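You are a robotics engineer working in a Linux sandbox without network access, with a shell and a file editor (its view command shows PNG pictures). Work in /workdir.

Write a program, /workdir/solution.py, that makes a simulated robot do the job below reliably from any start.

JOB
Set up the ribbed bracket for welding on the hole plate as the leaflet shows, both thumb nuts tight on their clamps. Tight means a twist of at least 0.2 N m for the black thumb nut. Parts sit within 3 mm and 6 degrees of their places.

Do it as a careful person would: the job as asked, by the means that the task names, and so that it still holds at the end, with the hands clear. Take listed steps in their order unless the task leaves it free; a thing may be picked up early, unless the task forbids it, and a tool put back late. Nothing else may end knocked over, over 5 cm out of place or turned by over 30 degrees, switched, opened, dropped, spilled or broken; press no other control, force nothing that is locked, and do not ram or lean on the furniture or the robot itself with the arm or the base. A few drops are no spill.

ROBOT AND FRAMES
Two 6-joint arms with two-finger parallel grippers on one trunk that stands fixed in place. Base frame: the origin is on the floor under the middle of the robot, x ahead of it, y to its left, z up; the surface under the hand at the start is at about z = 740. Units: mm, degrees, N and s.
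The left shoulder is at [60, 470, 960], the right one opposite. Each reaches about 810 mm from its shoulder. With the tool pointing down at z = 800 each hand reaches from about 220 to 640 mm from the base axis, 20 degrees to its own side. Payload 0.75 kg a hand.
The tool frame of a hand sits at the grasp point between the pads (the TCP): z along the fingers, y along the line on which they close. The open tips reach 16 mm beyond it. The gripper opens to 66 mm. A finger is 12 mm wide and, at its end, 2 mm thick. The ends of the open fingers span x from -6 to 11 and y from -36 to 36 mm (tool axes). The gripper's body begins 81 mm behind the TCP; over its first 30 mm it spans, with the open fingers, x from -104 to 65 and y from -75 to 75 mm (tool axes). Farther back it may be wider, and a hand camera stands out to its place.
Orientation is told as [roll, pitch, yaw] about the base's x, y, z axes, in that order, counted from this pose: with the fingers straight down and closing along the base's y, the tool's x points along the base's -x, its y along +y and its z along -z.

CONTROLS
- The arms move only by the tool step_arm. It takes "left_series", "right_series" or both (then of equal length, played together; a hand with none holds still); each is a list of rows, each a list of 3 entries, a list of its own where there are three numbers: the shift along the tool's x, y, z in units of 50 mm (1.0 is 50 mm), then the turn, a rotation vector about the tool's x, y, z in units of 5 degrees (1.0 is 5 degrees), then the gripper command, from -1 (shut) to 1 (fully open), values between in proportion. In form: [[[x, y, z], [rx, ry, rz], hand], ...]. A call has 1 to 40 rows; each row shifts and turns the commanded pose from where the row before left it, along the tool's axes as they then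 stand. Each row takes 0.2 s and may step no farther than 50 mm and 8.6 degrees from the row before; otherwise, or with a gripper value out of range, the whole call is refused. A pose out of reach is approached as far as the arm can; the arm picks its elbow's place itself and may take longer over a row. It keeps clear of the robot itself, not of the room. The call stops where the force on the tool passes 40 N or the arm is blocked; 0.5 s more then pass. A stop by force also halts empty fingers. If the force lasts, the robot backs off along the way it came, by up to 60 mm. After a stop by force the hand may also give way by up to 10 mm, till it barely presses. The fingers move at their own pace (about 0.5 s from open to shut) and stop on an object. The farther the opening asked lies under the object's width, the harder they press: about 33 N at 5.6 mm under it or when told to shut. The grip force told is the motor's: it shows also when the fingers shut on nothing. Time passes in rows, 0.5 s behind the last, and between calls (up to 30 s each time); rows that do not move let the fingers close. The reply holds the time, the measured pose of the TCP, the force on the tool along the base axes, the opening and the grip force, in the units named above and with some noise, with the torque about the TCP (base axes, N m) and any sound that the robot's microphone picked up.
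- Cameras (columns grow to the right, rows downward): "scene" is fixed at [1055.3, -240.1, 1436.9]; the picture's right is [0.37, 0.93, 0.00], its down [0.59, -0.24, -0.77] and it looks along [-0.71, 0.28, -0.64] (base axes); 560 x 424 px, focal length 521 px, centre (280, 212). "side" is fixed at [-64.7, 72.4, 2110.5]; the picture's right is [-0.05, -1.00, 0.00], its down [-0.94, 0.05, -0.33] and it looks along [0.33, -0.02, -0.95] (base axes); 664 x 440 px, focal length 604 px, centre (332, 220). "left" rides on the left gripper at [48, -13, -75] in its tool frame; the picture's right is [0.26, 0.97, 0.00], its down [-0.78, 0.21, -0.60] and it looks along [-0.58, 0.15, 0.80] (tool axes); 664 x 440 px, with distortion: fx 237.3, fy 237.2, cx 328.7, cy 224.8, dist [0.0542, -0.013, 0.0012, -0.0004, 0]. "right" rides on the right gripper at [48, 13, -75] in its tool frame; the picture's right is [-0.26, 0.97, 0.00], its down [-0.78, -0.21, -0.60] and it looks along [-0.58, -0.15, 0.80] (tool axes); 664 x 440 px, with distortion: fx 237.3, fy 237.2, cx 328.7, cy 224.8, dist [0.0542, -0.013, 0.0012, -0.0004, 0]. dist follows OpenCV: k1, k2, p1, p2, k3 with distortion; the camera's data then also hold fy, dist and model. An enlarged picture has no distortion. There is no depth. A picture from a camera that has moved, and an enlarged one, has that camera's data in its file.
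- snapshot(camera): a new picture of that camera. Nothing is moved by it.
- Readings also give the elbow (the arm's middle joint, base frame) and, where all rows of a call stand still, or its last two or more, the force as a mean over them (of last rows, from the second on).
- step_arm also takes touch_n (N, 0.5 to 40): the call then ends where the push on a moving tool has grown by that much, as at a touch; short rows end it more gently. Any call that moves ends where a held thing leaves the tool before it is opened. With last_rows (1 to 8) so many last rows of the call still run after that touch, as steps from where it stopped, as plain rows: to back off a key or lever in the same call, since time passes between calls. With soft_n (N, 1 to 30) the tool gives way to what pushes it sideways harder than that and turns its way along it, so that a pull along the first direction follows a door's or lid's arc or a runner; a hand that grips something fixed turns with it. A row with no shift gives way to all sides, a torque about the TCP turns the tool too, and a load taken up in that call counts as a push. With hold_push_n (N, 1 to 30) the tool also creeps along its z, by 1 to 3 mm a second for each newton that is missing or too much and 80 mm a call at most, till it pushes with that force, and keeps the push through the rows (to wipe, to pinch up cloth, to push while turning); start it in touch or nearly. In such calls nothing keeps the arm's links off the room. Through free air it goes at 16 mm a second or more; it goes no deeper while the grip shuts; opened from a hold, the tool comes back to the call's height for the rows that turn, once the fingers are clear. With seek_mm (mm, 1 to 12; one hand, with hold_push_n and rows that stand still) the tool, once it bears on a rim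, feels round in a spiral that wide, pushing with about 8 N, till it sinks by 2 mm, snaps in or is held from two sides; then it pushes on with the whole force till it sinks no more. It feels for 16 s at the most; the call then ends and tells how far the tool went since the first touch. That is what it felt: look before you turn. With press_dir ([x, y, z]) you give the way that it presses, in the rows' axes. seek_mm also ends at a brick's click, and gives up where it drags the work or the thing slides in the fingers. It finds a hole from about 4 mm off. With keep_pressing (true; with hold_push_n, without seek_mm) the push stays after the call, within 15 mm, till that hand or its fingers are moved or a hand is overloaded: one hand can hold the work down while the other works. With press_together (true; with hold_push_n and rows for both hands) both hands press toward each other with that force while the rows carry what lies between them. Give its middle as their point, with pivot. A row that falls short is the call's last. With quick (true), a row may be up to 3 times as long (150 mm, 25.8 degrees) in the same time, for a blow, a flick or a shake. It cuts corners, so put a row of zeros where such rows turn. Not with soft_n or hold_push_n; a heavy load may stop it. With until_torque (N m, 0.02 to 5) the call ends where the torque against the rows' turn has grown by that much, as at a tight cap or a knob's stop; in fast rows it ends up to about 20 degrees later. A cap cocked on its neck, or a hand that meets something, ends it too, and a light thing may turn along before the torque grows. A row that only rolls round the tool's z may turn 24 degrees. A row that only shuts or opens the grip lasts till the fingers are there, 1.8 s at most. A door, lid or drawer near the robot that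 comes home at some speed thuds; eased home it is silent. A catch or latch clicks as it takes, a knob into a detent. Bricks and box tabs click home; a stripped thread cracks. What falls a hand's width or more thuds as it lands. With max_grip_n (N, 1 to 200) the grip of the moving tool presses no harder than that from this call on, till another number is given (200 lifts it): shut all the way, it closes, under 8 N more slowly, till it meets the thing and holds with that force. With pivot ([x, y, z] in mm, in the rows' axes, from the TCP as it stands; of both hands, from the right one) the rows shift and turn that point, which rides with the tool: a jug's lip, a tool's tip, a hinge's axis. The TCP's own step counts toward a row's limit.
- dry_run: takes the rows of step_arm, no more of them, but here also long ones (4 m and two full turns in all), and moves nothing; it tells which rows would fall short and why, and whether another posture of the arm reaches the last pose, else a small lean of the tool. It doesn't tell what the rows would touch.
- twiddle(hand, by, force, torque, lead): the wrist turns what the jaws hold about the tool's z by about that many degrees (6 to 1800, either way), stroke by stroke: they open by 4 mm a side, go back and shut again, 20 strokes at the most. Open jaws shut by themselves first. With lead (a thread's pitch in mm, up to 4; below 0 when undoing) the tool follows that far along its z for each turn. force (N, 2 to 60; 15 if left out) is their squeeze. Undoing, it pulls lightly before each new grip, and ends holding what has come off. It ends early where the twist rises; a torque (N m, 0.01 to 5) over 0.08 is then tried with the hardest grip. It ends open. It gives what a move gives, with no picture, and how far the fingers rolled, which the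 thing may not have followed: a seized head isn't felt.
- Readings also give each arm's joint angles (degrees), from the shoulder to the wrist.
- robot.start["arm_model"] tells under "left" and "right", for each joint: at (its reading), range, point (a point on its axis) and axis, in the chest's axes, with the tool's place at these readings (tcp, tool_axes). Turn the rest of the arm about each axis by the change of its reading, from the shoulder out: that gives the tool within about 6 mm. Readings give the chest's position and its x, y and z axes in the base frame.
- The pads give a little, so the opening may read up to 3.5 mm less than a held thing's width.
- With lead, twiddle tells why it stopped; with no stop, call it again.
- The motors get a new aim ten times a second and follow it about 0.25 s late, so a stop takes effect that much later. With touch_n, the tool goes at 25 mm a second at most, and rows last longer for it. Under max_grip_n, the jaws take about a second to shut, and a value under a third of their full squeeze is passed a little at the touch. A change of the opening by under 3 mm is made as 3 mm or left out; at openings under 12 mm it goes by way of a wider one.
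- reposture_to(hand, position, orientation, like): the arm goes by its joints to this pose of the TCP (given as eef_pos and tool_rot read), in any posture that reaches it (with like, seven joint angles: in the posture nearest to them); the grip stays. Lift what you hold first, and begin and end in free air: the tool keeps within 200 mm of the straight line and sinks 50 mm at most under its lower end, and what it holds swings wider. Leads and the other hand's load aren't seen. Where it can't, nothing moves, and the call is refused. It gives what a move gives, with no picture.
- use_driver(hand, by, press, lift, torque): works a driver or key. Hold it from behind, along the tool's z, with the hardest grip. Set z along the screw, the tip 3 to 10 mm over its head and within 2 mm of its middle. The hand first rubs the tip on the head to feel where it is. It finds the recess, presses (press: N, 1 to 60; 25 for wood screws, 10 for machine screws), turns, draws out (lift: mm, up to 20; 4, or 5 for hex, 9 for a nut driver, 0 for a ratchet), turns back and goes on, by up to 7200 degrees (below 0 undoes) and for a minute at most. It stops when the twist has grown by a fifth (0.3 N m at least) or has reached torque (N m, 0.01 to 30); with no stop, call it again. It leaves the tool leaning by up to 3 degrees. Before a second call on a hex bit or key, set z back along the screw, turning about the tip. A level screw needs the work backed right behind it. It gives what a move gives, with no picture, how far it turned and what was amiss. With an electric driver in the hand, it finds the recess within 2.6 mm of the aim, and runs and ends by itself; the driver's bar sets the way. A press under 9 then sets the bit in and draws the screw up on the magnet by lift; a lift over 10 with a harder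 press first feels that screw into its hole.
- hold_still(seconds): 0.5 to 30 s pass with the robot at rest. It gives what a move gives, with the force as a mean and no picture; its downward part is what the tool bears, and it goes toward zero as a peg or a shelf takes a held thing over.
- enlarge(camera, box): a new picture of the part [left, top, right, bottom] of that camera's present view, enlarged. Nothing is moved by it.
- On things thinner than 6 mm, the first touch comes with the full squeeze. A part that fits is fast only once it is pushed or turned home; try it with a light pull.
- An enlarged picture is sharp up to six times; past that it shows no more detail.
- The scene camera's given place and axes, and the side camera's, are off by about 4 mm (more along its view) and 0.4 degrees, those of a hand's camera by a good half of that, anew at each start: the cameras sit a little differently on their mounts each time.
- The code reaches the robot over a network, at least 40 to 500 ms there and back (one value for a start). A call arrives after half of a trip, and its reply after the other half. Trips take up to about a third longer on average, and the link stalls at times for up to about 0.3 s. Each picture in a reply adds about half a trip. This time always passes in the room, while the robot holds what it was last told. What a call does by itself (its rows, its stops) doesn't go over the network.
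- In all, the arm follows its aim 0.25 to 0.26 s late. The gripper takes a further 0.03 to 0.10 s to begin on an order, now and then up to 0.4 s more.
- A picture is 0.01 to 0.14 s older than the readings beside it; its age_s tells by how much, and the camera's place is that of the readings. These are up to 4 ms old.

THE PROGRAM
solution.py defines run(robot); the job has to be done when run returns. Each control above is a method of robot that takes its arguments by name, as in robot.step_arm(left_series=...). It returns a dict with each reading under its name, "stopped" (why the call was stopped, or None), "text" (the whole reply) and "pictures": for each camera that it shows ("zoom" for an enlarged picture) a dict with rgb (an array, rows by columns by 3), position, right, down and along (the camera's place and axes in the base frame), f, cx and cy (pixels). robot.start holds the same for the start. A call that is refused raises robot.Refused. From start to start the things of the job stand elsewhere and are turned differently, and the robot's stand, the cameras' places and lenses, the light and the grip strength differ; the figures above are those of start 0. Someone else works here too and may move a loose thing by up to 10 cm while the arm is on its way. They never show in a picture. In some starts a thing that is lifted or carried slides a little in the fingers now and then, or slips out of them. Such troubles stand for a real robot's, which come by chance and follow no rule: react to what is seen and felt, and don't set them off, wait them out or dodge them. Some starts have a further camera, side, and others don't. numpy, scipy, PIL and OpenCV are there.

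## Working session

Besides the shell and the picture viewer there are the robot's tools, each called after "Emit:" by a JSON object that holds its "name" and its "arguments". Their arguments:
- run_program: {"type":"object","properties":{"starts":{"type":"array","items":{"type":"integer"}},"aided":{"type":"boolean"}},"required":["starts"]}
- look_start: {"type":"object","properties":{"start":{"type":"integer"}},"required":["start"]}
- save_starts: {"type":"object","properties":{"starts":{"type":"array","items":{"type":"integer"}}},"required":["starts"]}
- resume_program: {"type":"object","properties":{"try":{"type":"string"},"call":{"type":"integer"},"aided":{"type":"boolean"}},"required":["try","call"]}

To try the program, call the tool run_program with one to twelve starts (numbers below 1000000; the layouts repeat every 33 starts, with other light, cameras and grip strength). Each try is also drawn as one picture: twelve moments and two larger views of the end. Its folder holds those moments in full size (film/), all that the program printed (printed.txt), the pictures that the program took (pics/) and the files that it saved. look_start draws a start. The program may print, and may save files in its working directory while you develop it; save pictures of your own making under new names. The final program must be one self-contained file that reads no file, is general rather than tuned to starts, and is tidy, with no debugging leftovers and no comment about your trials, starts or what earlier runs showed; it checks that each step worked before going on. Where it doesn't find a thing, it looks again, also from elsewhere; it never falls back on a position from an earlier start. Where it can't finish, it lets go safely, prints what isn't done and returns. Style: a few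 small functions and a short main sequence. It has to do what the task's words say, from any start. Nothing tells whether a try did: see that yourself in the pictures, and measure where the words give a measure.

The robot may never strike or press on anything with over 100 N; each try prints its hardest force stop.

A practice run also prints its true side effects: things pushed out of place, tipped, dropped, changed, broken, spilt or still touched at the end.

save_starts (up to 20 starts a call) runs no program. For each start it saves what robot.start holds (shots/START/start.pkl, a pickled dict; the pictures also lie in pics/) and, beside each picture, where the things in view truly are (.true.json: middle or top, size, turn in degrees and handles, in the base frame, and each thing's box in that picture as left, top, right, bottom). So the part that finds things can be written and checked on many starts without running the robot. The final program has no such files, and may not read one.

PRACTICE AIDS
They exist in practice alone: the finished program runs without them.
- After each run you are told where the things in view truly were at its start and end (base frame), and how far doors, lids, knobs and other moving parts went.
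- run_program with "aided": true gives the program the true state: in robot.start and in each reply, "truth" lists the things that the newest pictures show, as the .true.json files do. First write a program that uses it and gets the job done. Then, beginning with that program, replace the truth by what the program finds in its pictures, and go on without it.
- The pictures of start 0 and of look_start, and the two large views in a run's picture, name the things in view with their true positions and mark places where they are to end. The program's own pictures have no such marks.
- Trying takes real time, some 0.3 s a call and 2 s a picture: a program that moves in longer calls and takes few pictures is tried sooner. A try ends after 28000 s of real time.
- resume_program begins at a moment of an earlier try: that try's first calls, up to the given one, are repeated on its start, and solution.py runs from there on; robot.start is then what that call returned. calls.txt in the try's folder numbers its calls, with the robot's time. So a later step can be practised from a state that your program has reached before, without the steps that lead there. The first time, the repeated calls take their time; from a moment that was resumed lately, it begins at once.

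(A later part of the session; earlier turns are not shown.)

```bash
cd /workdir && cat src/d_arm.py
```

```text
# ---------------------------------------------------------------- the arms

UPPER_ARM, FOREARM = 305.8, 300.0
AXES, LINKS = (2, 1, 1, 0, 1, 0), (0, 0, UPPER_ARM, FOREARM, 0, 0)
HAND = frame([[0, 0, 1], [0, 1, 0], [-1, 0, 0]], (199.8, 0, 0))
JOINT_LOW, JOINT_HIGH = np.array([-110, -150, 19, -135, 11, -166]), np.array([110, -13, 152, 135, 119, 166])
JOINT_EASE = np.array([10, 8, 24, 50, 22, 30])
PARKED = np.array([0.0, -100, 105, 0, 85, 0])
MASSES = [(1, 200, 0.8), (2, 170, 0.7), (5, 80, 0.8)]  # link, mm along it, kg
BALLS = np.array([(1, x, 0, 0, 55) for x in range(60, 310, 60)] + [(2, x, 0, 0, 42) for x in range(50, 301, 50)]
                 + [(6, 0, 0, -2, 37), (6, 0, 0, -150, 48), (6, -75, 0, -112, 46)]
                 + [(6, 0, y, z, 42) for y in (-36, 36) for z in (-48, -90)])  # link, place on it, radius
SAG = np.array([0, 0.15, 0.135, 0, 0, 0])  # degrees per N m of the arm's own weight
GIVE = np.array([1.3, 0.28, 0.25, 0.73, 1.55, 5.5])  # degrees per N m of load
FRICTION = np.array([0.12, 0.66, 0.32, 0.17, 0.2, 0.05])  # degrees by which a joint trails
FLEX = np.array([0, 0.1, 0.1, 0, 0, 0])  # degrees per N m that the readings do not show
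MODEL_DOUBT = np.r_[8, 8, 8, 0.15, 0.15, 0.6, [2.0] * 6, 0, 0.05, 0.08, 0.15, 0.15, 0, 2, 2, 2, 0.4, 0.4, 0.4]
LOCAL_DOUBT = np.r_[[0.4] * 3, [0.12] * 3]


def chain(q):
    """The frames of the six joints and of the tool, from the shoulder."""
    frames = [SAME]
    for axis, link, degrees in zip(AXES, LINKS, np.moveaxis(q, -1, 0)):
        frames.append(frames[-1] @ shift(link, 0, 0) @ turn(axis, degrees))
    return np.stack([*frames[1:], frames[-1] @ HAND], -3)


def joints_for(tool):
    """The inverse of chain; out of reach the elbow comes out straight."""
    wrist = tool @ inv(HAND)
    x, y, z = np.moveaxis(wrist[..., :3, 3], -1, 0)
    reach = np.sqrt(x * x + y * y + z * z).clip(10, UPPER_ARM + FOREARM - 0.01)
    lift = np.arctan2(z, np.hypot(x, y)) + np.arccos((UPPER_ARM ** 2 + reach ** 2 - FOREARM ** 2) / (2 * UPPER_ARM * reach))
    bend = np.arccos((reach ** 2 - UPPER_ARM ** 2 - FOREARM ** 2) / (2 * UPPER_ARM * FOREARM))
    waist = np.arctan2(y, x)
    m = turn(1, np.degrees(lift - bend)) @ turn(2, -np.degrees(waist)) @ wrist
    return np.degrees(np.stack([waist, -lift, bend, np.arctan2(m[..., 1, 0], -m[..., 2, 0]),
                                np.arccos(m[..., 0, 0].clip(-1, 1)), np.arctan2(m[..., 0, 1], m[..., 0, 2])], -1))


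def torques(q, load):
    """Gravity's torques on the joints in N m: of the arm's own weight, and of a load in kg at the tool."""
    frames = chain(q)
    levers = np.stack([np.cross(UP, frames[..., k, :3, axis]) for k, axis in enumerate(AXES)], -2) * -0.00981

    def weight_at(link, along):
        point = frames[..., link, :3, 3] + along * frames[..., link, :3, 0]
        return ((point[..., None, :] - frames[..., :6, :3, 3]) * levers).sum(-1) * (np.arange(6) <= link)
    return sum(kg * weight_at(link, along) for link, along, kg in MASSES), load * weight_at(6, 0)


def strain(q):
    """How awkward a posture is: 0 at ease, endless beyond the joints' useful range."""
    room = np.minimum(q - JOINT_LOW, JOINT_HIGH - q)
    return np.where((room < 0).any(-1), np.inf, 3 * (ramp(-room, -JOINT_EASE, 0) ** 2).sum(-1))


def paced(path, pace):
    """A path of the joints cut into rows of at most pace mm, with a gentle start and stop."""
    tools = chain(path)[:, 6]
    steps = inv(tools[:-1]) @ tools[1:]
    rows = np.maximum(norm(steps[:, :3, 3], axis=1) / pace, norm(rotvec(steps[:, :3, :3]), axis=1) / 6.5)
    lengths = np.r_[0, np.cumsum(rows + 1e-9)]
    count = min(int(lengths[-1]) + 3, int(3 * lengths[-1]) + 1)
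    speeds = np.minimum(np.minimum(np.arange(count), np.arange(count)[::-1]) + 1, 3)
    return np.stack([np.interp(np.cumsum(speeds) / speeds.sum() * lengths[-1], lengths, joint) for joint in path.T], 1)


def between(start, end, shares):
    step = gap(start, end)
    return np.array([frame(rot(share * step[3:]) @ start[:3, :3], start[:3, 3] + share * step[:3]) for share in shares])


class Arm:
    """One arm: a model of where its tool truly is, and a controller that allows for its sag and friction."""

    def __init__(self, robot, name):
        self.robot, self.name, self.side = robot, name, 1 if name == "left" else -1
        self.shoulder = shift(60, 470 * self.side, 960)
        self.base = shift(-500, 0, -765)
        self.command = self.part = self.grasp = self.hold = self.other = None
        self.errors, self.covariance = np.zeros(30), np.diag(np.r_[MODEL_DOUBT, LOCAL_DOUBT] ** 2)
        self.trim, self.friction = np.zeros(6), FRICTION.copy()
        self.opening, self.load = OPEN, 0.0
        self.read(robot.start)
        self.checked_at, self.in_step = self.q, False
        self.mount = self.told_mount = inv(self.reading) @ camera_pose(robot.start["pictures"][name])

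    def call(self, control, **arguments):
        """Use one of the robot's controls and take both arms' readings from the reply."""
        reply = getattr(self.robot, control)(**arguments)
        self.read(reply)
        self.other.read(reply)
        if reply["stopped"] or "out of reach" in reply["text"]:
            self.command, self.in_step = self.reading, False
            raise Mishap(f"the {self.name} arm stopped short: {reply['stopped'] or 'out of reach'}")
        return reply

    def read(self, reply):
        axes = Rotation.from_euler("xyz", reply[self.name + "_tool_rot"], degrees=True).as_matrix()
        self.reading = frame(axes, reply[self.name + "_eef_pos"]) @ DOWN
        self.q = joints_for(inv(self.shoulder) @ self.reading)
        self.width, self.force = reply[self.name + "_gripper_width"], np.array(reply[self.name + "_contact_force"])
        self.twist = reply[self.name + "_torque"][2]

    def bends(self, q, errors):
        return errors[6:12] + (FLEX + errors[12:18]) * sum(torques(q, self.load))

    def frames(self, q, errors=None):
        """Where the joints and the tool truly are at these readings."""
        errors = self.errors if errors is None else errors
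        frames = motion(errors[:6]) @ self.base @ self.shoulder @ chain(q + self.bends(q, errors))
        frames[..., 6, :, :] = frames[..., 6, :, :] @ motion(errors[18:24] + errors[24:])
        return frames

    @property
    def pose(self):
        return self.frames(self.q)[6]

    def solve(self, tool):
        """The readings at which the tool truly has this pose."""
        errors = self.errors
        true = joints_for(inv(motion(errors[:6]) @ self.base @ self.shoulder) @ tool @ inv(motion(errors[18:24] + errors[24:])))
        q = true - self.bends(true - errors[6:12], errors)
        return np.where(true[..., 2:3] < 5, true, q)

    def balls(self, q):
        """Centres and radii of balls that cover the arm and what it holds."""
        held = apply(self.hold, thinned(self.part.kind.shape.corners, 16)) if self.part else []
        balls = np.vstack([BALLS, *((6, *point, 12) for point in held)])
        frames = self.frames(q)[..., balls[:, 0].astype(int), :3, :]
        return (frames @ np.c_[balls[:, 1:4], np.ones(len(balls))][..., None])[..., 0], balls[:, 4]

    def blocks(self):
        """Sets of corners that cover the gripper and the forearm."""
        pose, cube = self.pose, 36 * np.array(list(itertools.product((-1, 1), repeat=3)))
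        return ([apply(pose, corners + [0, side * self.width / 2, 0]) for corners, side in BLOCKS]
                + [centre + cube for centre in self.balls(self.q)[0][:11]])

    def picture(self, points):
        return picture_of(self.robot, self.name, self.pose @ self.mount, points)

    def find_fingertips(self):
        """Learn how the camera truly sits on the hand, from its own open fingertips."""
        tips = Fingertips()
        view = View(self.picture(apply(self.pose, tips.edges[:, :3] * 1.2)), self.told_mount)
        found = fit(view, [(tips, SAME)], self.told_mount[:3, 3], doubt(2.5, 0.25))
        note("fingertips", self.name, found, view, [(tips, SAME)])  #D
        self.mount = inv(found.motion) @ self.told_mount
        return found.score > 0.6

    def sighting(self, errors, camera):
        """The step by which the world would seem moved, seen from the camera's pose, if the model had these errors."""
        return gap(SAME, camera @ inv(self.frames(self.q, errors)[6] @ self.mount))

    def sighting_rates(self, errors, camera):
        here = self.sighting(errors, camera)
        return np.array([self.sighting(errors + nudge, camera) - here for nudge in np.eye(30) * 0.01]).T / 0.01

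    def register(self, view, bodies, others=(), least=0.4):
        """Fit the known bodies in the view; if they are there, correct the view's pose and the arm's model."""
        fade = np.r_[np.ones(24), [np.exp(-norm(self.q - self.checked_at) / 25)] * 6]
        start, covariance = self.errors * fade, self.covariance * np.outer(fade, fade)
        covariance[24:, 24:] += np.diag(LOCAL_DOUBT ** 2 * (1.1 - fade[24:] ** 2))
        rates = self.sighting_rates(start, view.pose)
        spread = 1.5 * np.linalg.cholesky(rates @ covariance @ rates.T)
        found = fit(view, bodies, np.zeros(3), spread, others)
        note("register", self.name, found, view, bodies, others)  #D
        if found.score < least or found.count < 60:
            return False
        errors, noise = start, spread @ inv(found.weight) @ spread.T
        for _ in range(3):
            rates = self.sighting_rates(errors, view.pose)
            gain = covariance @ rates.T @ inv(rates @ covariance @ rates.T + noise)
            errors = start + gain @ (spread @ found.step - self.sighting(errors, view.pose) + rates @ (errors - start))
        self.errors, self.covariance, self.checked_at = errors, covariance - gain @ rates @ covariance, self.q
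        view.pose = inv(found.motion) @ view.pose
        return True

    def reposture(self, q):
        """Go to a posture through free air; after that the commanded pose is known."""
        self.command, self.in_step = self.shoulder @ chain(self.neutral(q))[6], True
        angles = Rotation.from_matrix((self.command @ DOWN)[:3, :3]).as_euler("xyz", degrees=True)
        like = np.insert(q * [-self.side, 1, 1, -self.side, 1, -self.side] + [0, 78.8, 11.2, 0, 0, 0], 2, 0)
        self.call("reposture_to", hand=self.name, position=self.command[:3, 3].tolist(), orientation=angles.tolist(), like=like.tolist())

    def neutral(self, q, press=0.0):
        """The order that balances the arm at q, pressing down with so many newtons."""
        own, load = torques(q, self.load - press / 9.81)
        return q - SAG * own - GIVE * load + self.trim

    def order(self, aims, **options):
        """Send the arm through these joint orders, a row each."""
        rows, grip = [], float(2 * self.opening / OPEN - 1)
        for aim in self.shoulder @ chain(np.array(aims))[:, 6]:
            step = gap(SAME, inv(self.command) @ aim)
            for pose in between(self.command, aim, np.linspace(0, 1, int(max(norm(step[:3]) / 49, norm(step[3:]) / 8.5)) + 2)[1:]):
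                step, self.command = gap(SAME, inv(self.command) @ pose), pose
                rows.append([(step[:3] / 50).tolist(), (step[3:] / 5).tolist(), grip])
        for first in range(0, len(rows), 40):
            self.call("step_arm", **{self.name + "_series": rows[first:first + 40]}, **options)

    def follow(self, path, free=True):
        """Lead the joints along a path, then ease off to the balance; in free air, learn from where they land."""
        ways = np.tanh(np.diff(path, axis=0, prepend=[self.q]) / 0.02)
        ways[-1] = np.tanh((path[-1] - (path[-4] if len(path) > 3 else self.q)) / 0.02)
        aims = self.neutral(path) + self.friction * ways
        before = self.q  #D
        self.order([*aims, aims[-1], aims[-1], self.neutral(path[-1])])
        miss = (path[-1] - self.q).clip(-0.5, 0.5)
        trace(self, before, path, ways[-1], aims[-1], free)  #D
        if free:
            self.trim += 0.4 * miss * abs(ways[-1])
            self.friction = (self.friction + 0.15 * miss * ways[-1]).clip(0.5 * FRICTION, 1.8 * FRICTION)

    def line(self, start, end):
        return self.solve(between(start, end, np.linspace(0, 1, 12)))

    def move(self, tool, pace=30.0, free=True):
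        """Move the tool in a straight line."""
        path = self.line(self.pose, tool)
        if abs(path - path.clip(JOINT_LOW, JOINT_HIGH)).max() > 6:
            raise Mishap(f"the {self.name} arm cannot reach there")
        self.follow(paced(path, pace), free)

    def settle(self, tool, within, points, tries=6, free=True):
        """Nudge the tool till the points on it are that near their places, sideways; tells the miss."""
        for attempt in range(tries + 1):
            misses = abs(apply(tool, points) - apply(self.pose, points))
            miss = max(norm(misses[:, :2], axis=1).max(), misses[:, 2].max() / 2)
            note("settle", self.name, attempt, miss, gap(self.pose, tool))  #D
            if miss < within or attempt == tries:
                return miss
            self.move(tool, 8, free)

    def relax(self):
        """Stay, with no more push on the joints than bears the arm and its load."""
        self.order([self.neutral(self.q)])

    def grip(self, opening, **options):
        self.opening = opening
        for _ in range(2):
            before = self.width
            self.call("step_arm", **{self.name + "_series": [[[0, 0, 0], [0, 0, 0], float(2 * opening / OPEN - 1)]]}, **options)
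            if abs(self.width - before) > 1 or abs(self.width - opening) < 4:
                break
```

```bash
cd /workdir && cat src/c_vision.py src/e_cell.py
```

```text
# ---------------------------------------------------------------- pictures and model fitting

BINS = 8
RANDOM = np.random.default_rng(1)


class View:
    """An undistorted picture, where it was taken from, and which of it the robot's blocks (sets of corners) hide."""

    def __init__(self, picture, pose, blocks=()):
        self.rgb, self.pose = picture["rgb"], pose
        self.f, self.centre = picture["f"], np.array([picture["cx"], picture["cy"]]) - 0.5
        self.image = cv2.GaussianBlur(np.log(self.rgb.astype(np.float32) + 30), (0, 0), 0.9)
        self.clear = np.zeros(self.rgb.shape[:2], np.uint8)
        self.clear[3:-3, 3:-3] = 1
        for corners in blocks:
            if apply(inv(pose), corners)[:, 2].min() < 5:
                continue
            hull = cv2.convexHull(self.pixels(corners).astype(np.int32))
            cv2.fillConvexPoly(self.clear, hull, 0)
            cv2.polylines(self.clear, [hull], True, 0, 2 + int(self.f / 80))
        self.maps = {}

    def pixels(self, points):
        local = apply(inv(self.pose), points)
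        return local[..., :2] / np.maximum(local[..., 2:], 1.0) * self.f + self.centre

    def index(self, pixels):
        rows, cols = self.clear.shape
        return (pixels[..., 1] + 0.5).clip(0, rows - 1).astype(int), (pixels[..., 0] + 0.5).clip(0, cols - 1).astype(int)

    def sees(self, points):
        return self.clear[self.index(self.pixels(points))] > 0

    def colours(self, points):
        return np.exp(self.image[self.index(self.pixels(points))]) - 29

    def scale(self, point):
        """Pixels to the mm."""
        return self.f / norm(point - self.pose[:3, 3])

    def edge_map(self, slack):
        """For each direction, how clear an edge lies within slack pixels: 0 to 255."""
        if 0 not in self.maps:
            dx, dy = cv2.Sobel(self.image, -1, 1, 0) / 8, cv2.Sobel(self.image, -1, 0, 1) / 8
            xx, xy, yy = (cv2.GaussianBlur((a * b).mean(2), (0, 0), 0.8) for a, b in ((dx, dx), (dx, dy), (dy, dy)))
            power = np.sqrt(np.hypot(xx - yy, 2 * xy))
            sharp = np.maximum(power - cv2.GaussianBlur(power, (0, 0), 2.5) - 0.4 * np.median(power), 0)
            twice = np.arctan2(2 * xy, xx - yy)
            clarity = 255 * sharp / (sharp + 0.006) * self.clear
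            self.maps[0] = [(clarity * np.maximum(np.cos(twice - 2 * np.pi * k / BINS), 0) ** 2).astype(np.uint8) for k in range(BINS)]
        if slack not in self.maps:
            disc = cv2.getStructuringElement(cv2.MORPH_ELLIPSE, (2 * slack - 1,) * 2)
            self.maps[slack] = np.stack([cv2.GaussianBlur(cv2.dilate(m, disc), (0, 0), 0.6 * slack) for m in self.maps[0]])
        return self.maps[slack]

    def nearest_edges(self, pixels, normals, reach):
        """Offset along the normal to the nearest edge, and that edge's strength from 0 to 1."""
        steps = np.arange(-reach - 4, reach + 4.1, 0.5)
        lines = pixels[:, None] + steps[:, None] * normals[:, None]
        across = normals[:, None, ::-1] * [1, -1]
        profile = sum(cv2.remap(self.image, (lines + k * across).astype(np.float32), None, cv2.INTER_LINEAR,
                                borderMode=cv2.BORDER_REPLICATE) for k in (-1.5, 0, 1.5)) / 3
        slope = np.sqrt(((profile[:, 2:] - profile[:, :-2]) ** 2).mean(2))
        left, mid, right = slope[:, 6:-8], slope[:, 7:-7], slope[:, 8:-6]
        sharp = np.maximum(mid - np.minimum(slope[:, 1:-13], slope[:, 13:-1]) - 0.002, 0)
        strength = sharp / (sharp + 0.008) * ((mid >= left) & (mid > right))
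        offsets = steps[8:-8] + 0.25 * (left - right) / np.minimum(left - 2 * mid + right, -1e-9)
        best = np.argmax(strength * np.exp(-(steps[8:-8] / reach) ** 2), axis=1)
        rows = np.arange(len(pixels))
        return offsets[rows, best].clip(-reach, reach), strength[rows, best]


def visible_edges(view, bodies, others=(), most=1200):
    """Points, pixels and picture normals of those edges of the bodies (shape, pose) that the view should show."""
    eye, found = view.pose[:3, 3], []
    for shape, pose in bodies:
        edges, local_eye = shape.edges, apply(inv(pose), eye)
        sight = local_eye - edges[:, :3]
        first, second = (sight * edges[:, 6:9]).sum(1) > 0, (sight * edges[:, 9:12]).sum(1) > 0
        edges = edges[np.where(edges[:, 12] > 0, first | second, first ^ second)]
        lifted = edges[:, :3] + 0.3 * unit(edges[:, 6:9] + edges[:, 9:12])
        found.append(np.c_[apply(pose, edges[:, :3]), edges[:, 3:6] @ pose[:3, :3].T, apply(pose, lifted)])
    found = np.vstack(found)
    pixels = view.pixels(found[:, :3])
    along = view.pixels(found[:, :3] + found[:, 3:6]) - pixels
    length = norm(along, axis=1)
    keep = np.flatnonzero((view.clear[view.index(pixels)] > 0) & (RANDOM.random(len(found)) < length / min(1.5, np.median(length))))
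    keep = thinned(keep, 2 * most)
    for shape, pose in [*bodies, *others]:
        keep = keep[~shape.hides(pose, found[keep, 6:], eye)]
    keep = thinned(keep, most)
    return found[keep, :3], pixels[keep], unit(along[keep])[:, ::-1] * [1, -1]


def thinned(items, most):
    return items[np.linspace(0, len(items) - 1, min(most, len(items))).astype(int)]


def direction_bins(normals):
    return np.round(np.arctan2(normals[..., 1], normals[..., 0]) / np.pi * BINS).astype(int) % BINS


def pixel_rates(view, points, about, spread):
    """How the points' pixels move with each column of spread, a step (shift, rotation vector) of one sigma."""
    moves = spread[:3].T + np.cross(np.radians(spread[3:].T), (points - about)[:, None])
    return (view.pixels(points[:, None] + 0.01 * moves) - view.pixels(points)[:, None]) / 0.01


def search_steps(view, pixels, normals, rates):
    """The few steps, in sigmas, that lay the most edge samples on edges: a coarse-to-fine random search."""
    size, bins = rates.shape[1], direction_bins(normals)
    flat = rates.transpose(1, 0, 2).reshape(size, -1).astype(np.float32)
    metric = flat @ flat.T / len(pixels)
    width = np.sqrt(np.trace(metric))
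    steps = np.vstack([np.zeros(size), RANDOM.normal(size=(int(np.clip(6 * width ** 2, 200, 2500)), size)) * 1.2])
    for slack in [s for s in (13, 8, 5, 3, 2, 1) if s <= max(2.0, width / 2.5)]:
        for _ in range(2):
            spots = pixels.astype(np.float32) + (steps.astype(np.float32) @ flat).reshape(len(steps), -1, 2)
            scores = view.edge_map(slack)[(bins, *view.index(spots))].mean(1) / 255 - 0.004 * (steps ** 2).sum(1)
            best = distinct(steps[np.argsort(-scores)[:250]], metric, slack, 8)
            jitter = np.linalg.cholesky(inv(metric * size / slack ** 2 + 2 * np.eye(size)))
            steps = np.vstack([best, *(b + RANDOM.normal(size=(70, size)) @ jitter.T for b in best)])
    return best[:3]


def distinct(steps, metric, apart, count):
    kept = []
    while len(steps) and len(kept) < count:
        kept.append(steps[0])
        away = steps - steps[0]
        steps = steps[((away @ metric) * away).sum(1) > apart ** 2]
    return np.array(kept)


class Fit:
    """A step in sigmas of a spread, the weight (inverse covariance) that backs it, and the share of edges confirmed."""

    def __init__(self, about, spread, step=np.zeros(6), weight=np.eye(6), score=0.0, count=0):
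        self.about, self.spread, self.step, self.weight, self.score, self.count = about, spread, step, weight, score, count
        self.motion = motion(spread @ step, about)


def settle_fit(view, bodies, others, about, spread, step):
    """Least squares on the nearest edges, from the given step in sigmas."""
    for reach in (3.0, 2.0):
        moved = motion(spread @ step, about)
        points, _, normals = visible_edges(view, [(shape, moved @ pose) for shape, pose in bodies], others)
        if len(points) < 12:
            return Fit(about, spread)
        points = apply(inv(moved), points)
        for _ in range(3):
            now = apply(motion(spread @ step, about), points)
            offsets, strength = view.nearest_edges(view.pixels(now), normals, reach)
            rates = (pixel_rates(view, now, about + spread[:3] @ step, spread) * normals[:, None]).sum(2)
            trust = strength / (1 + (offsets / (0.35 * reach)) ** 2) ** 2 * min(1, 300 / len(points))
            weight = (rates.T * trust) @ rates + np.eye(6)
            step = step + np.linalg.solve(weight, (rates.T * trust) @ offsets - step)
    return Fit(about, spread, step, weight, np.mean(strength * np.exp(-offsets ** 2)) - 0.002 * step @ step, len(points))


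def fit(view, bodies, about, spread, others=()):
    """Move the bodies as one, within the doubt given as spread about a point, till their edges lie on the picture's."""
    points, pixels, normals = visible_edges(view, bodies, others, most=200)
    if len(points) < 12:
        return Fit(about, spread)
    steps = search_steps(view, pixels, normals, pixel_rates(view, points, about, spread))
    return max((settle_fit(view, bodies, others, about, spread, step) for step in steps), key=lambda f: f.score)


def fused(fits):
    """What fits of the same thing in different views tell together."""
    weight = sum(f.weight - np.eye(6) for f in fits) + np.eye(6)
    step = np.linalg.solve(weight, sum(f.weight @ f.step for f in fits))
    return Fit(fits[0].about, fits[0].spread, step, weight, np.mean([f.score for f in fits]), sum(f.count for f in fits))


def sweep(view, shape, attitudes, spots, cell):
    """Lay the shape in each attitude on each of the spots, a cell apart; the best (score, pose) of each neighbourhood."""
    tiles = spots[:, :2] // (30 + shape.radius) @ [1000, 1]
    found = []
    for tile in np.unique(tiles):
        near = spots[tiles == tile]
        centre = near.mean(0)
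        edge_map = view.edge_map(min((2, 3, 5, 8, 13), key=lambda s: abs(s - 0.7 * cell * view.scale(centre))))
        options = []
        for attitude in attitudes:
            points, _, normals = visible_edges(view, [(shape, shift(*centre) @ attitude)], most=80)
            if len(points) >= 12:
                bins, index = direction_bins(normals), view.index(view.pixels(points + (near - centre)[:, None]))
                scores = (edge_map[(bins, *index)] - 0.4 * edge_map[(bins - BINS // 2, *index)]).mean(1) / 255
                options.append((scores.max(), shift(*near[scores.argmax()]) @ attitude))
        found += sorted(options, key=lambda option: -option[0])[:2]
    return sorted(found, key=lambda option: -option[0])


def grid(low, high, cell, z=0.0):
    x, y = np.meshgrid(*(np.arange(a, b, cell) for a, b in zip(low, high)))
    return np.c_[x.ravel(), y.ravel(), np.full(x.size, z)]


def camera_pose(picture):
    return frame(Rotation.from_matrix(np.c_[picture["right"], picture["down"], picture["along"]]).as_matrix(), picture["position"])


def picture_of(robot, camera, pose, points):
    """An enlarged picture that takes in the points, from the camera that stands at the pose."""
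    lens, local = robot.start["pictures"][camera], apply(inv(pose), points)
    size = np.array(lens["rgb"].shape[1::-1])
    pixels = (local[:, :2] / np.maximum(local[:, 2:], 1.0) * lens["f"] * 1.02 + [lens["cx"], lens["cy"]]).clip(0, size)
    half = size / 2 * np.clip(((np.ptp(pixels, axis=0) + 16) / size).max(), 1 / 6, 1)
    centre = np.clip((pixels.min(0) + pixels.max(0)) / 2, half, size - half)
    return robot.enlarge(camera=camera, box=[round(v) for v in (*(centre - half), *(centre + half))])["pictures"]["zoom"]


# ---------------------------------------------------------------- the work cell: room, ways and viewpoints

SIGHT = unit(np.array([-0.3, 0, 1]))  # a ray of the hand's camera that passes well clear of the fingers
ATTITUDES = (turn(2, np.arange(0, 360, 15))[:, None, None] @ turn(1, np.arange(1, 82, 10))[:, None]
             @ turn(2, np.arange(0, 360, 30)) @ DOWN).reshape(-1, 4, 4)
ROBOT_STAND = [(0, 0, 368, 2000, 835), (60, 470, 270, 260, 870), (60, -470, 270, 260, 870)]  # base frame: x, y, sizes, top
BULGES = [np.array([0, -lift - 0.55 * pull, 0.5 * lift + pull, 0, 0.5 * lift - 0.45 * pull, 0])
          for lift in (0, 5, 12, 22) for pull in (0, 15, 40)]


class Relief:
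    """The heights of all that stands on the table, on a grid of 1 mm."""
    LOW, SIZE, MARGINS = np.array([-460, -620]), np.array([800, 1240]), (0, 2, 4, 7, 12)

    def __init__(self, bodies, base):
        heights = np.full(self.SIZE, TABLE, np.float32)
        stand = [(*apply(base, (x, y, 0))[:2], length, width, top + base[2, 3] - TABLE) for x, y, length, width, top in ROBOT_STAND]
        for x, y, length, width, height in FURNITURE + stand:
            (x0, x1), (y0, y1) = self.index(outline(length, width, 0, x, y)[[2, 0]])
            heights[x0:x1 + 1, y0:y1 + 1] = TABLE + height
        for shape, pose in bodies:
            points = apply(pose, shape.solid)
            np.maximum.at(heights, self.index(points), points[:, 2] + 0.2)
        self.levels = [cv2.morphologyEx(heights, cv2.MORPH_CLOSE, np.ones((3, 3)))]
        for grow in np.diff(self.MARGINS):
            self.levels.append(cv2.dilate(self.levels[-1], cv2.getStructuringElement(cv2.MORPH_ELLIPSE, (2 * grow + 1,) * 2)))
        self.wide = np.maximum(cv2.dilate(heights, np.ones((81, 81))), 27)

    def index(self, points):
        return tuple(np.moveaxis((points[..., :2] - self.LOW + 0.5).clip(0, self.SIZE - 1).astype(int), -1, 0))

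    def height(self, points, level=0):
        return self.levels[level][self.index(points)]

    def room(self, points):
        """How far each point is from the nearest thing, up to 12 mm; below zero inside one."""
        index, inner = self.index(points), (-np.inf, *self.MARGINS)
        return np.min([np.maximum(points[..., 2] - level[index], least + 0.9) for level, least in zip(self.levels, inner)], 0).clip(None, 12)

    def too_low(self, centres, radii):
        """By how much balls must rise to pass safely over everything."""
        return (self.wide[self.index(centres)] + radii + 3 - centres[..., 2]).max(-1).clip(0)


def into_leaflet(centres, radii=0.0):
    """How deep balls reach into the space where the leaflet may lean."""
    x, y, z = np.moveaxis(centres, -1, 0)
    return (np.min([(x - 160) * 0.866 - (z - TABLE) * 0.5, 300 - abs(y), 260 - z], 0) + radii).max(-1).clip(0)


class Cell:
    """The two arms and all that is known of the parts."""

    def __init__(self, robot):
        self.robot, self.arms = robot, [Arm(robot, "left"), Arm(robot, "right")]
        self.arms[0].other, self.arms[1].other = self.arms[::-1]
        self.parts = [Part(kind) for kind, places in LEAFLET for _ in places]
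        self.phantoms = {}

    def lying(self, *but):
        """The parts that are known to lie or stand somewhere."""
        return [part for part in self.parts if part.pose is not None and part not in (*but, *(arm.part for arm in self.arms))]

    def fixture(self, *but):
        return [(HOLE_PLATE, SAME)] + [part.body for part in self.lying(*but) if part.place is not None]

    def bodies(self, *but):
        return [(HOLE_PLATE, SAME)] + [part.body for part in self.lying(*but)]

    def relief(self, *but, also=()):
        return Relief([*self.bodies(*but), *also], motion(self.arms[0].errors[:6]) @ self.arms[0].base)

    def too_near(self, arm, q):
        """By how much postures of an arm come too near the other arm."""
        (centres, radii), (others, other_radii) = arm.balls(q), arm.other.balls(arm.other.q)
        return (radii[:, None] + other_radii + 20 - norm(centres[..., None, :] - others, axis=-1)).max((-1, -2)).clip(0)

    def way(self, arm, tool):
        """A path up, across and down to a pose of the tool, and by how much it crowds the other arm."""
        relief, shares = self.relief(), np.linspace(0, 1, 25)[:, None]
        rise, fall = (arm.line(pose, shift(0, 0, relief.too_low(*arm.balls(arm.solve(pose)))) @ pose) for pose in (arm.pose, tool))
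        arcs = np.array([rise[-1] + shares * (fall[-1] - rise[-1]) + np.sin(np.pi * shares) * bulge for bulge in BULGES])
        arcs = arcs.clip(JOINT_LOW - 5, JOINT_HIGH + 5)
        balls, near = arm.balls(arcs), self.too_near(arm, arcs)
        best = np.argmin((relief.too_low(*balls) + into_leaflet(*balls) + near).sum(1) + norm(BULGES, axis=1))
        return np.vstack([rise, arcs[best], fall[::-1]]).clip(JOINT_LOW - 5, JOINT_HIGH + 5), near[best].max()

    def travel(self, arm, tool, polite=False):
        """Bring the tool to a pose; an idle arm in the way is parked first, unless this one is to be polite."""
        path, crowding = self.way(arm, tool)
        if crowding > 0 and not polite:
            self.park(arm.other)
            path, _ = self.way(arm, tool)
        if not arm.in_step:
            arm.follow(paced(path[:12], 30), free=False)
            arm.reposture(path[11])
            path = path[11:]
        arm.follow(paced(path, 45 if arm.part is None else 35))

    def park(self, arm):
        if abs(arm.q - PARKED).max() > 3:
            self.travel(arm, arm.frames(PARKED)[6], polite=True)

    def viewpoint(self, arm, target, distances, dislike):
        """A pose of the tool from which its camera sees the target, or None; dislike(rays, postures) ranks them."""
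        tools, rays = np.repeat(ATTITUDES, len(distances), 0), np.repeat(ATTITUDES[:, :3, :3] @ SIGHT, len(distances), 0)
        further = np.tile(distances, len(ATTITUDES))
        tools[:, :3, 3] = target - tools[:, :3, :3] @ arm.mount[:3, 3] - further[:, None] * rays
        q = arm.solve(tools)
        cost = strain(q) + dislike(rays, q) + abs(further - distances[0]) / 60 + abs(q - arm.q).max(1) / 60
        best = np.argsort(cost)[:min(np.isfinite(cost).sum(), 600)]
        balls = arm.balls(q[best])
        clear = self.relief().too_low(*balls) + into_leaflet(balls[0], balls[1] + 15) + self.too_near(arm, q[best]) == 0
        return tools[best[clear][0]] if clear.any() else None

    def look(self, arm, points):
        """A view of the points from where the hand is."""
        picture = arm.picture(points)
        return View(picture, arm.pose @ arm.mount, arm.blocks()[:len(FINGER_BLOCKS)] + arm.other.blocks())

    def go_and_look(self, arm, points, distances, dislike):
        tool = self.viewpoint(arm, points.mean(0), distances, dislike)
        if tool is None:
            return None
        self.travel(arm, tool)
        return self.look(arm, points)


def looking_down(rays, q):
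    return angle(rays, -UP) / 10


def looking_along(way, roll=None):
    return lambda rays, q: angle(rays, unit(np.array(way))) / 8 + (0 if roll is None else abs(q[:, 5] - roll) / 20)


# ---------------------------------------------------------------- finding the station and learning the arms

def station_views(cell, area):
    """Views in the base frame and how far off they may be: from the fixed cameras first, then from the hands."""
    for camera in ("scene", "side"):
        if camera in cell.robot.start["pictures"]:
            pose = camera_pose(cell.robot.start["pictures"][camera])
            yield View(picture_of(cell.robot, camera, pose, area), pose), doubt(6, (0.5, 0.5, 3))
    for arm in cell.arms:
        view = cell.go_and_look(arm, apply(arm.base, area), (420, 480), looking_down)
        cell.park(arm)
        if view:
            view.pose = inv(arm.base) @ view.pose
            yield view, doubt(15, 3)


def find_station(cell):
    """Find the hole plate roughly, and so the station's frame."""
    spots = grid((380, -220), (660, 180), 8, 765)
    for view, spread in station_views(cell, np.c_[outline(420, 690, 0, 520, -20), [765] * 4]):
        guesses = [pose for _, pose in sweep(view, HOLE_PLATE, turn(2, np.arange(-12, 13, 4)), spots, 8)[:4]]
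        found, guess = max(((fit(view, [(HOLE_PLATE, g)], g[:3, 3], spread), g) for g in guesses), key=lambda pair: pair[0].score)
        note("station", "", found, view, [(HOLE_PLATE, guess)])  #D
        if found.score > 0.42:
            pose = found.motion @ guess
            for arm in cell.arms:
                arm.base = inv(shift(*pose[:3, 3]) @ turn(2, rotvec(pose[:3, :3])[2]))
            return
    raise Mishap("the hole plate was not found")


def calibrate(cell, arm):
    """Learn the arm's errors by looking at the hole plate from several sides."""
    side, seen = -arm.side, 0
    looks = [((0.2, 0.2 * side, -1), None, 300), ((0.3, 0.3 * side, -1), 80 * side, 240), ((0.4, side, -0.7), None, 330),
             ((1, 0.1 * side, -0.8), -70 * side, 260), ((0.1, 0.5 * side, -1), -150 * side, 230),
             ((0.5, 0.5 * side, -1), None, 200), ((0.3, 0, -1), None, 380), ((0, 0.6 * side, -1), None, 380)]
    for way, roll, distance in looks:
        distances = (distance, distance + 60, distance + 120) if seen else (360, 420)
        view = cell.go_and_look(arm, HOLE_PLATE.corners * (1.05 if seen else 1.3), distances, looking_along(way, roll))
        seen += bool(view and arm.register(view, cell.fixture()))
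        if seen == 6:
            break
    if seen < 3:
        raise Mishap(f"the {arm.name} hand's camera does not make out the hole plate")


def wake_up(cell):
    for arm in cell.arms:
        arm.reposture(PARKED)
        arm.grip(OPEN)
        for waist in (10, 20, -10, 0):
            if arm.find_fingertips():
                break
            arm.reposture(PARKED + [waist * arm.side, 0, 0, 0, -waist, 0])
    find_station(cell)


def survey_views(cell, arm):
    """Views from above that cover the arm's half of the table."""
    for x, y in SURVEY_SPOTS:
        view = cell.go_and_look(arm, np.c_[outline(210, 290, 0, x, y * arm.side), [TABLE] * 4], (330, 400, 480), looking_down)
        if view:
            yield view
```

```bash
cd /workdir && cat src/f_find.py src/g_plan.py src/z_debug.py build.py
```

```text
# ---------------------------------------------------------------- finding the parts

SURVEY_SPOTS = ((-170, 100), (-170, 340), (-20, 250), (30, 400), (170, 320), (140, 100))


def has_tint(colours, tint):
    red, green, blue = np.moveaxis(np.log(colours + 8), -1, 0)
    warm, yellow = red - green, green - blue
    grey = warm + yellow < 0.2
    return {"brass": yellow - warm > 0.2, "orange": (warm > 0.3) | (green > 5.35) & (yellow > 0.06),
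            "steel": grey & (green > 4.0), "black": grey & (green < 5.0)}[tint]


def spins_freely(kind, pose):
    return len(kind.turns) > 2 and abs(pose[2, 2]) > 0.95


def resting_doubt(kind, pose, sideways):
    """How far a part that was seen to rest in a pose may be from it."""
    upright = spins_freely(kind, pose) or kind.name in RACK_SLOTS and pose[2, 2] > 0.95
    turns = (0.6, 0.6, 0.01 if spins_freely(kind, pose) else 1.5) if upright else (4, 4, 1.5 * sideways)
    return doubt((sideways, sideways, 1.5 if upright else 1 + kind.shape.radius / 25), turns)


def guesses(view, kind, relief, area, apart):
    """The most likely poses of a kind of part in a view; with apart, only where it stands out by its colour."""
    small = kind.shape.radius < 50
    spots = grid(*area, 3 if small else 6)
    heights = relief.height(spots, 1)
    spots[:, 2] = heights if small else np.maximum(heights - 4, TABLE + 6)
    spots, found = spots[view.sees(spots) & ((heights < TABLE + 12) | (not apart))], []

    def tinted(centres, diameter):
        return has_tint(view.colours(centres[:, None] + np.c_[circle(diameter)[::5], np.zeros(8)]), kind.tint).sum(1)
    for rest in kind.rests:
        middle = apply(rest, kind.shape.middle)
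        likely = spots[tinted(spots + middle, 12 if small else 40) >= 5]
        if apart:
            likely = likely[tinted(likely + middle, 2 * kind.shape.radius + 10 if small else 110) <= (3 if small else 6)]
        yaws = [0] if spins_freely(kind, rest) else np.arange(0, 360, 15) if small else np.arange(0, 180, 7.5)
        found += [(score, pose, view) for score, pose in sweep(view, kind.shape, turn(2, yaws) @ rest, likely, 3 if small else 6)[:4]]
    return found


def stands_out(view, kind, pose):
    """From 0 to 1: how well the part's colour fills its outline, and ends there."""
    inside, middle = apply(pose, thinned(kind.shape.solid, 80)), apply(pose, kind.shape.middle)
    rim = apply(pose, kind.shape.corners)
    rim = rim[cv2.convexHull(view.pixels(rim).astype(np.float32), returnPoints=False)[:, 0]]
    outward = unit(np.cross(np.cross(middle - view.pose[:3, 3], rim - middle), middle - view.pose[:3, 3]))
    filled, spilled = (has_tint(view.colours(p[view.sees(p)]), kind.tint).sum() / max(view.sees(p).sum(), 1) for p in (inside, rim + 4 * outward))
    return min(filled / 0.8, 1) * (1 - 0.6 * spilled)


def judge(views, kind, pose, others):
    """How well the views that show a part confirm it in a pose, and that pose as they see it."""
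    middle, body = apply(pose, kind.shape.middle), [(kind.shape, pose)]
    showing = [view for view in views if view.sees(apply(pose, thinned(kind.shape.solid, 80))).mean() > 0.55]
    fits = [fit(view, body, middle, doubt(2, 0.3), others) for view in showing]
    weights = [min(f.count, 150) for f in fits]
    if sum(weights) < 25:
        return 0, pose
    scores = [f.score * (0.4 + 0.6 * stands_out(view, kind, f.motion @ pose)) for f, view in zip(fits, showing)]
    return np.average(scores, weights=weights), fused(fits).motion @ pose


def overlaps(kind, pose, bodies):
    inside = apply(pose, thinned(kind.shape.solid, 200))
    return any((shape.distance(apply(inv(there), inside)) < 0).mean() > 0.15 for shape, there in bodies)


def identify(cell, kind, views, area, apart):
    """Give the lost parts of a kind the poses at which the views show such parts."""
    lost = [part for part in cell.parts if part.kind is kind and part.pose is None]
    if not lost:
        return
    poses, known = RACK_SLOTS.get(kind.name, []), cell.bodies() + cell.phantoms.get(kind, [])
    if not (poses and apart):
        relief = cell.relief()
        ranked = sorted((guess for view in views for guess in guesses(view, kind, relief, area, apart)), key=lambda guess: -guess[0])
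        ranked = [guess for guess in ranked if not overlaps(kind, guess[1], known)][:10 + 6 * len(lost)]
        fits = [(fit(view, [(kind.shape, pose)], apply(pose, kind.shape.middle), resting_doubt(kind, pose, 3.5)), pose) for _, pose, view in ranked]
        poses = poses + [f.motion @ pose for f, pose in sorted(fits, key=lambda pair: -pair[0].score)[:4 + 4 * len(lost)] if f.score > 0.35]
    for score, pose in sorted((judge(views, kind, pose, cell.bodies()) for pose in poses), key=lambda option: -option[0]):
        note("option", kind.name, score, apply(pose, kind.shape.middle), pose[:3, 2])  #D
        least = 0.25 if kind.name in RACK_SLOTS and pose[2, 2] > 0.95 else 0.42 if apart else 0.3
        if lost and score > least and not overlaps(kind, pose, cell.bodies() + cell.phantoms.get(kind, [])):
            lost.pop().pose = pose
# ---------------------------------------------------------------- planning grasps and routes

HOVER = 45.0
DETOUR = 6.0  # what it counts for to change hands, or to set a part down on the way


def tool_costs(arm, tools, openings, relief):
    """What speaks against each pose of the tool: a lean, awkward joints and, given a relief, little room."""
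    lean = angle(tools[..., :3, 2], -UP)
    costs = np.where(lean < 60, (lean / 35) ** 2, np.inf)
    good = np.isfinite(costs)
    costs[good] += (strain(arm.solve(tools[good])) + strain(arm.solve(shift(0, 0, HOVER) @ tools[good]))) / 2
    good = np.isfinite(costs)
    if relief and good.any():
        openings, tools = np.broadcast_to(openings, good.shape)[good], tools[good]
        room = np.concatenate([(relief.room(apply(tools[k:k + 100], gripper_skin(openings[k:k + 100]))) - SKIN_ROOM).min(1)
                               for k in range(0, len(tools), 100)])
        costs[good] += np.where(room > 0.3, 3 * ramp(-room, -4, 0) ** 2, np.inf) + into_leaflet(*arm.balls(arm.solve(tools))) / 15
    return costs


def grasp_costs(arm, kind, pose, grasps, relief=None, side=0):
    """For each grasp of a part in a pose, the least cost over the part's symmetries, and that pose of the tool.

    With a side, the whole gripper has to keep to that half of the part.
    """
    local, openings = kind.turns[:, None] @ [grasp.pose for grasp in grasps], [grasp.opening for grasp in grasps]
    costs = tool_costs(arm, pose @ local, openings, relief)
    if side:
        costs[(side * apply(local, HULL)[..., 0]).min(-1) < 2.5] = np.inf
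    if kind is NUT and pose[2, 3] > 10:
        costs = np.max([np.roll(costs, -k, 0) for k in range(-4, 1)], 0)
    best = costs.argmin(0), np.arange(len(grasps))
    return costs[best], pose @ local[best]


def finish_costs(cell, arm, part, place, grasps):
    """The costs and the poses of the tool for letting a part go in its place."""
    relief = cell.relief(part, also=[(part.kind.shape, place)])
    costs, tools = grasp_costs(arm, part.kind, shift(0, 0, part.kind.drop) @ place, grasps, relief)
    return costs, shift(0, 0, -part.kind.drop) @ tools


def stopovers(cell, part, arm):
    """Poses in which an arm may leave a part on the way, and whether that is in the air, for the other hand to take."""
    kind, relief = part.kind, cell.relief(part)
    if kind.shape.radius > 35:
        for x, y, yaw in itertools.product((340, 410), (-50, 0, 50), (-40, -20, 0, 20, 40)):
            yield shift(*apply(arm.base, (x, y, 850))) @ turn(2, yaw - 90 * arm.side), True
    spots = apply(arm.base, grid((270, -200), (560, 201), 12))
    spots[:, 2] = TABLE
    for rest in kind.rests:
        for yaw in [0] if spins_freely(kind, rest) else range(0, 360, 45):
            attitude = turn(2, yaw) @ rest
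            corners = apply(attitude, thinned(kind.shape.solid, 60))
            free = spots[(relief.height(spots[:, None] + np.vstack([corners, corners + 12 * unit(corners)]), -1) <= TABLE).all(1)]
            for ideal in apply(arm.base, [(360, 0, 740), (400, 120, 740), (400, -120, 740)]) if len(free) else ():
                yield shift(*free[norm(free - ideal, axis=1).argmin()]) @ attitude, False


class Leg:
    """A planned move of a part by one arm with one grasp, as far as the pose `end` of the tool."""

    def __init__(self, cost, arm, grasp, end, then):
        self.cost, self.arm, self.grasp, self.end, self.then = cost, arm, grasp, end, then


def detour(cell, part, arm, grasps, so_far, finishes, stopover, relief):
    """The best way on by a stopover, for an arm that holds a part in one of the grasps."""
    (pose, aloft), kind = stopover, part.kind
    costs, tools = grasp_costs(arm, kind, pose, grasps, relief, -aloft)
    best, onward = np.argmin(so_far + costs), np.inf
    for taker in [arm.other] if aloft else cell.arms:
        useful = np.flatnonzero(np.isfinite(finishes[taker]))
        if len(useful) and np.isfinite(so_far + costs).any():
            takes, _ = grasp_costs(taker, kind, pose, [kind.grasps[k] for k in useful], relief, aloft)
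            onward = min(onward, (takes + finishes[taker][useful]).min())
    rolls = 0 if aloft or np.allclose(pose[2, :3], kind.rests[0][2, :3]) and kind not in (WEB, RIB) else DETOUR
    return Leg(DETOUR + rolls + so_far[best] + costs[best] + onward, arm, grasps[best], tools[best], "hand over" if aloft else "set down")


def best_leg(cell, part, place, options):
    """The best next move, out of options (arm, grasps, their costs so far): to the part's place or to a stopover."""
    kind, legs = part.kind, []
    for arm, grasps, so_far in options:
        costs, tools = finish_costs(cell, arm, part, place, grasps)
        best = np.argmin(so_far + costs)
        legs.append(Leg(so_far[best] + costs[best], arm, grasps[best], tools[best], "fit"))
    if min(leg.cost for leg in legs) > DETOUR + 4:
        finishes = {arm: finish_costs(cell, arm, part, place, kind.grasps)[0] + [grasp.cost for grasp in kind.grasps] for arm in cell.arms}
        trials = [(*option, finishes, stopover) for option in options for stopover in stopovers(cell, part, option[0])]
        bounds = np.array([detour(cell, part, *trial, None).cost for trial in trials])
        for k in np.argsort(bounds)[:25]:
            if bounds[k] + 1 < min(leg.cost for leg in legs):
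                legs.append(detour(cell, part, *trials[k], cell.relief(part, also=[(kind.shape, trials[k][-1][0])])))
    return min(legs, key=lambda leg: leg.cost)


def plan_pick(cell, part, place, arms, side=0):
    """The first leg for a part that one of the arms has yet to take, and the pose of the tool that takes it."""
    kind, options, tools = part.kind, [], {}
    relief = cell.relief(part, also=[part.body])
    for arm in arms:
        costs, poses = grasp_costs(arm, kind, part.pose, kind.grasps, relief, side)
        costs += [grasp.cost for grasp in kind.grasps] + part.failures * RANDOM.random(len(costs))
        useful = np.flatnonzero(np.isfinite(costs))
        tools.update({(arm, kind.grasps[k]): poses[k] for k in useful})
        if len(useful):
            options.append((arm, [kind.grasps[k] for k in useful], costs[useful]))
    if not options:
        return Leg(np.inf, None, None, None, None), None
    leg = best_leg(cell, part, place, options)
    return leg, tools[leg.arm, leg.grasp]


# ================================================================ development only
import os, pickle, time, traceback
cv2.setNumThreads(1)
LOG, TRACE, DEV = [], [], dict(n=0, robot=None, draw=True)


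def say(*a):
    r = DEV["robot"]
    text = " ".join(np.array2string(np.asarray(x), precision=2, suppress_small=True, max_line_width=200).replace("\n", "") if isinstance(x, np.ndarray)
                    else f"{x:.2f}" if isinstance(x, float) else str(x) for x in a)
    with open("log.txt", "a") as f:
        f.write(f"[{r.calls if r else 0} t{r.t if r else 0:.0f} cpu{time.process_time():.0f}] {text}\n")


def overlay(view, bodies, others=()):
    im = view.rgb[:, :, ::-1].copy()
    im[view.clear == 0] = im[view.clear == 0] * 0.75 + np.array([40, 0, 0])
    state = RANDOM.bit_generator.state
    pts, px, n = visible_edges(view, bodies, others, 900)
    RANDOM.bit_generator.state = state
    if len(px):
        o, s = view.nearest_edges(px, n, 2.0)
        for p, oo, ss in zip(px, o, s):
            cv2.circle(im, tuple((p * 16).astype(int)), 9, (0, 255, 0) if ss > .3 and abs(oo) < .8 else (255, 0, 255), -1, cv2.LINE_AA, 4)
    return im


def note(what, *a):
    if len(a) > 2 and isinstance(a[1], Fit):
        name, found, view, bodies, *others = a
        DEV["n"] += 1
        say(what, name, f"#{DEV['n']} score {found.score:.2f} n{found.count}", found.spread @ found.step)
        if DEV["draw"]:
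            im = overlay(view, [(s, found.motion @ p) for s, p in bodies], others[0] if others else ())
            cv2.putText(im, f"{DEV['n']} {what} {name} {found.score:.2f}", (5, 18), 0, .6, (0, 255, 255), 2)
            os.makedirs("ov", exist_ok=True)
            cv2.imwrite(f"ov/{DEV['n']:03d}.jpg", im, [cv2.IMWRITE_JPEG_QUALITY, 88])
    else:
        say(what, *a)


def trace(arm, before, path, way, aim, free):
    TRACE.append(dict(arm=arm.name, before=before, path=path, way=way, aim=aim, free=free, q=arm.q, load=arm.load, trim=arm.trim.copy(),
                      friction=arm.friction.copy(), force=arm.force, t=DEV["robot"].t))


class Recorder:
    """Passes calls on and keeps the replies, so that a try can be replayed without the robot."""

    def __init__(self, robot, calls=0):
        self.inner, self.start, self.Refused, self.calls, self.t, self.truth = robot, robot.start, robot.Refused, calls, 0, None
        self.file = open("replies.pkl", "wb")
        self.keep("start", {}, robot.start)

    def keep(self, name, args, reply):
        slim = dict(reply)
        slim["pictures"] = {k: dict(p, rgb=cv2.imencode(".png", p["rgb"], [cv2.IMWRITE_PNG_COMPRESSION, 1])[1]) for k, p in reply.get("pictures", {}).items()}
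        pickle.dump((name, args, slim), self.file)
        self.file.flush()
        self.t = reply.get("t", self.t)
        self.truth = reply.get("truth") or self.truth

    def __getattr__(self, name):
        def call(**args):
            reply = getattr(self.inner, name)(**args)
            self.calls += 1
            self.keep(name, args, reply)
            if reply.get("stopped"):
                say("STOPPED", name, reply["stopped"])
            for line in reply.get("text", "").splitlines():
                if "sound" in line or "heard" in line or "out of reach" in line:
                    say("SOUND", line)
            return reply
        return call


def develop(body):
    def run(robot):
        DEV["robot"] = robot = Recorder(robot)
        try:
            body(robot)
        except Exception:
            say(traceback.format_exc())
            print(traceback.format_exc()[-600:])
        pickle.dump(TRACE, open("trace.pkl", "wb"))
        say("end")
    return run


ARM_STATE = "base command hold errors covariance trim friction opening load checked_at in_step mount told_mount".split()


def checkpoint(cell, label):
    r = DEV["robot"]
    kinds = {k.name: k for k, _ in LEAFLET}
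    state = dict(t=r.t, pos=cell.arms[0].reading[:3, 3] + cell.arms[1].reading[:3, 3], lenses=cell.robot.start["pictures"],
                 arms=[dict({k: getattr(a, k) for k in ARM_STATE}, part=a.part and cell.parts.index(a.part),
                            grasp=a.grasp and dict(a.grasp.__dict__)) for a in cell.arms],
                 parts=[(p.pose, p.place, p.failures) for p in cell.parts], label=label)
    state["lenses"] = {k: dict(p, rgb=np.zeros(p["rgb"].shape[:2] + (0,))) for k, p in state["lenses"].items()}
    pickle.dump(state, open(f"state_{r.t:.1f}.pkl", "wb"))
    say("CHECKPOINT", label, "call", r.calls)


def resuming(robot):
    return robot.start["t"] > 1


def restore(robot):
    import glob
    where = np.add(robot.start["left_eef_pos"], robot.start["right_eef_pos"])
    files = [f for f in glob.glob("/workdir/runs/*/state_*.pkl") if abs(float(f.split("state_")[1][:-4]) - robot.start["t"]) < 3]
    states = [pickle.load(open(f, "rb")) for f in sorted(files, key=lambda f: -os.path.getmtime(f))]
    state = min(states, key=lambda s: round(norm(s["pos"] - where), 1))
    say("RESUMED", state["label"], state["t"], robot.start["t"], norm(state["pos"] - where))
    robot.start = dict(robot.start, pictures=state["lenses"])
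    cell = Cell(robot)
    for p, (p.pose, p.place, p.failures) in zip(cell.parts, state["parts"]):
        pass
    for arm, s in zip(cell.arms, state["arms"]):
        arm.__dict__.update(s)
        arm.part = None if s["part"] is None else cell.parts[s["part"]]
        if s["grasp"]:
            arm.grasp = copy.copy(PIN.grasps[0])
            arm.grasp.__dict__.update(s["grasp"])
    DEV["state"] = state
    return cell
"""build.py [final | EXPERIMENT.py]"""
import glob, sys, re
arg = sys.argv[1] if len(sys.argv) > 1 else None
files = sorted(glob.glob('/workdir/src/*.py'))
if arg == 'final':
    text = ''.join(open(f).read() for f in files if 'z_debug' not in f)
    text = ''.join(l for l in text.splitlines(True) if not l.rstrip().endswith('#D'))
else:
    text = ''.join(open(f).read() for f in files) + (open(arg).read() if arg else '') + '\n\nrun = develop(run)\n'
open('/workdir/solution.py', 'w').write(text)
print(len(text.splitlines()), 'lines')
```

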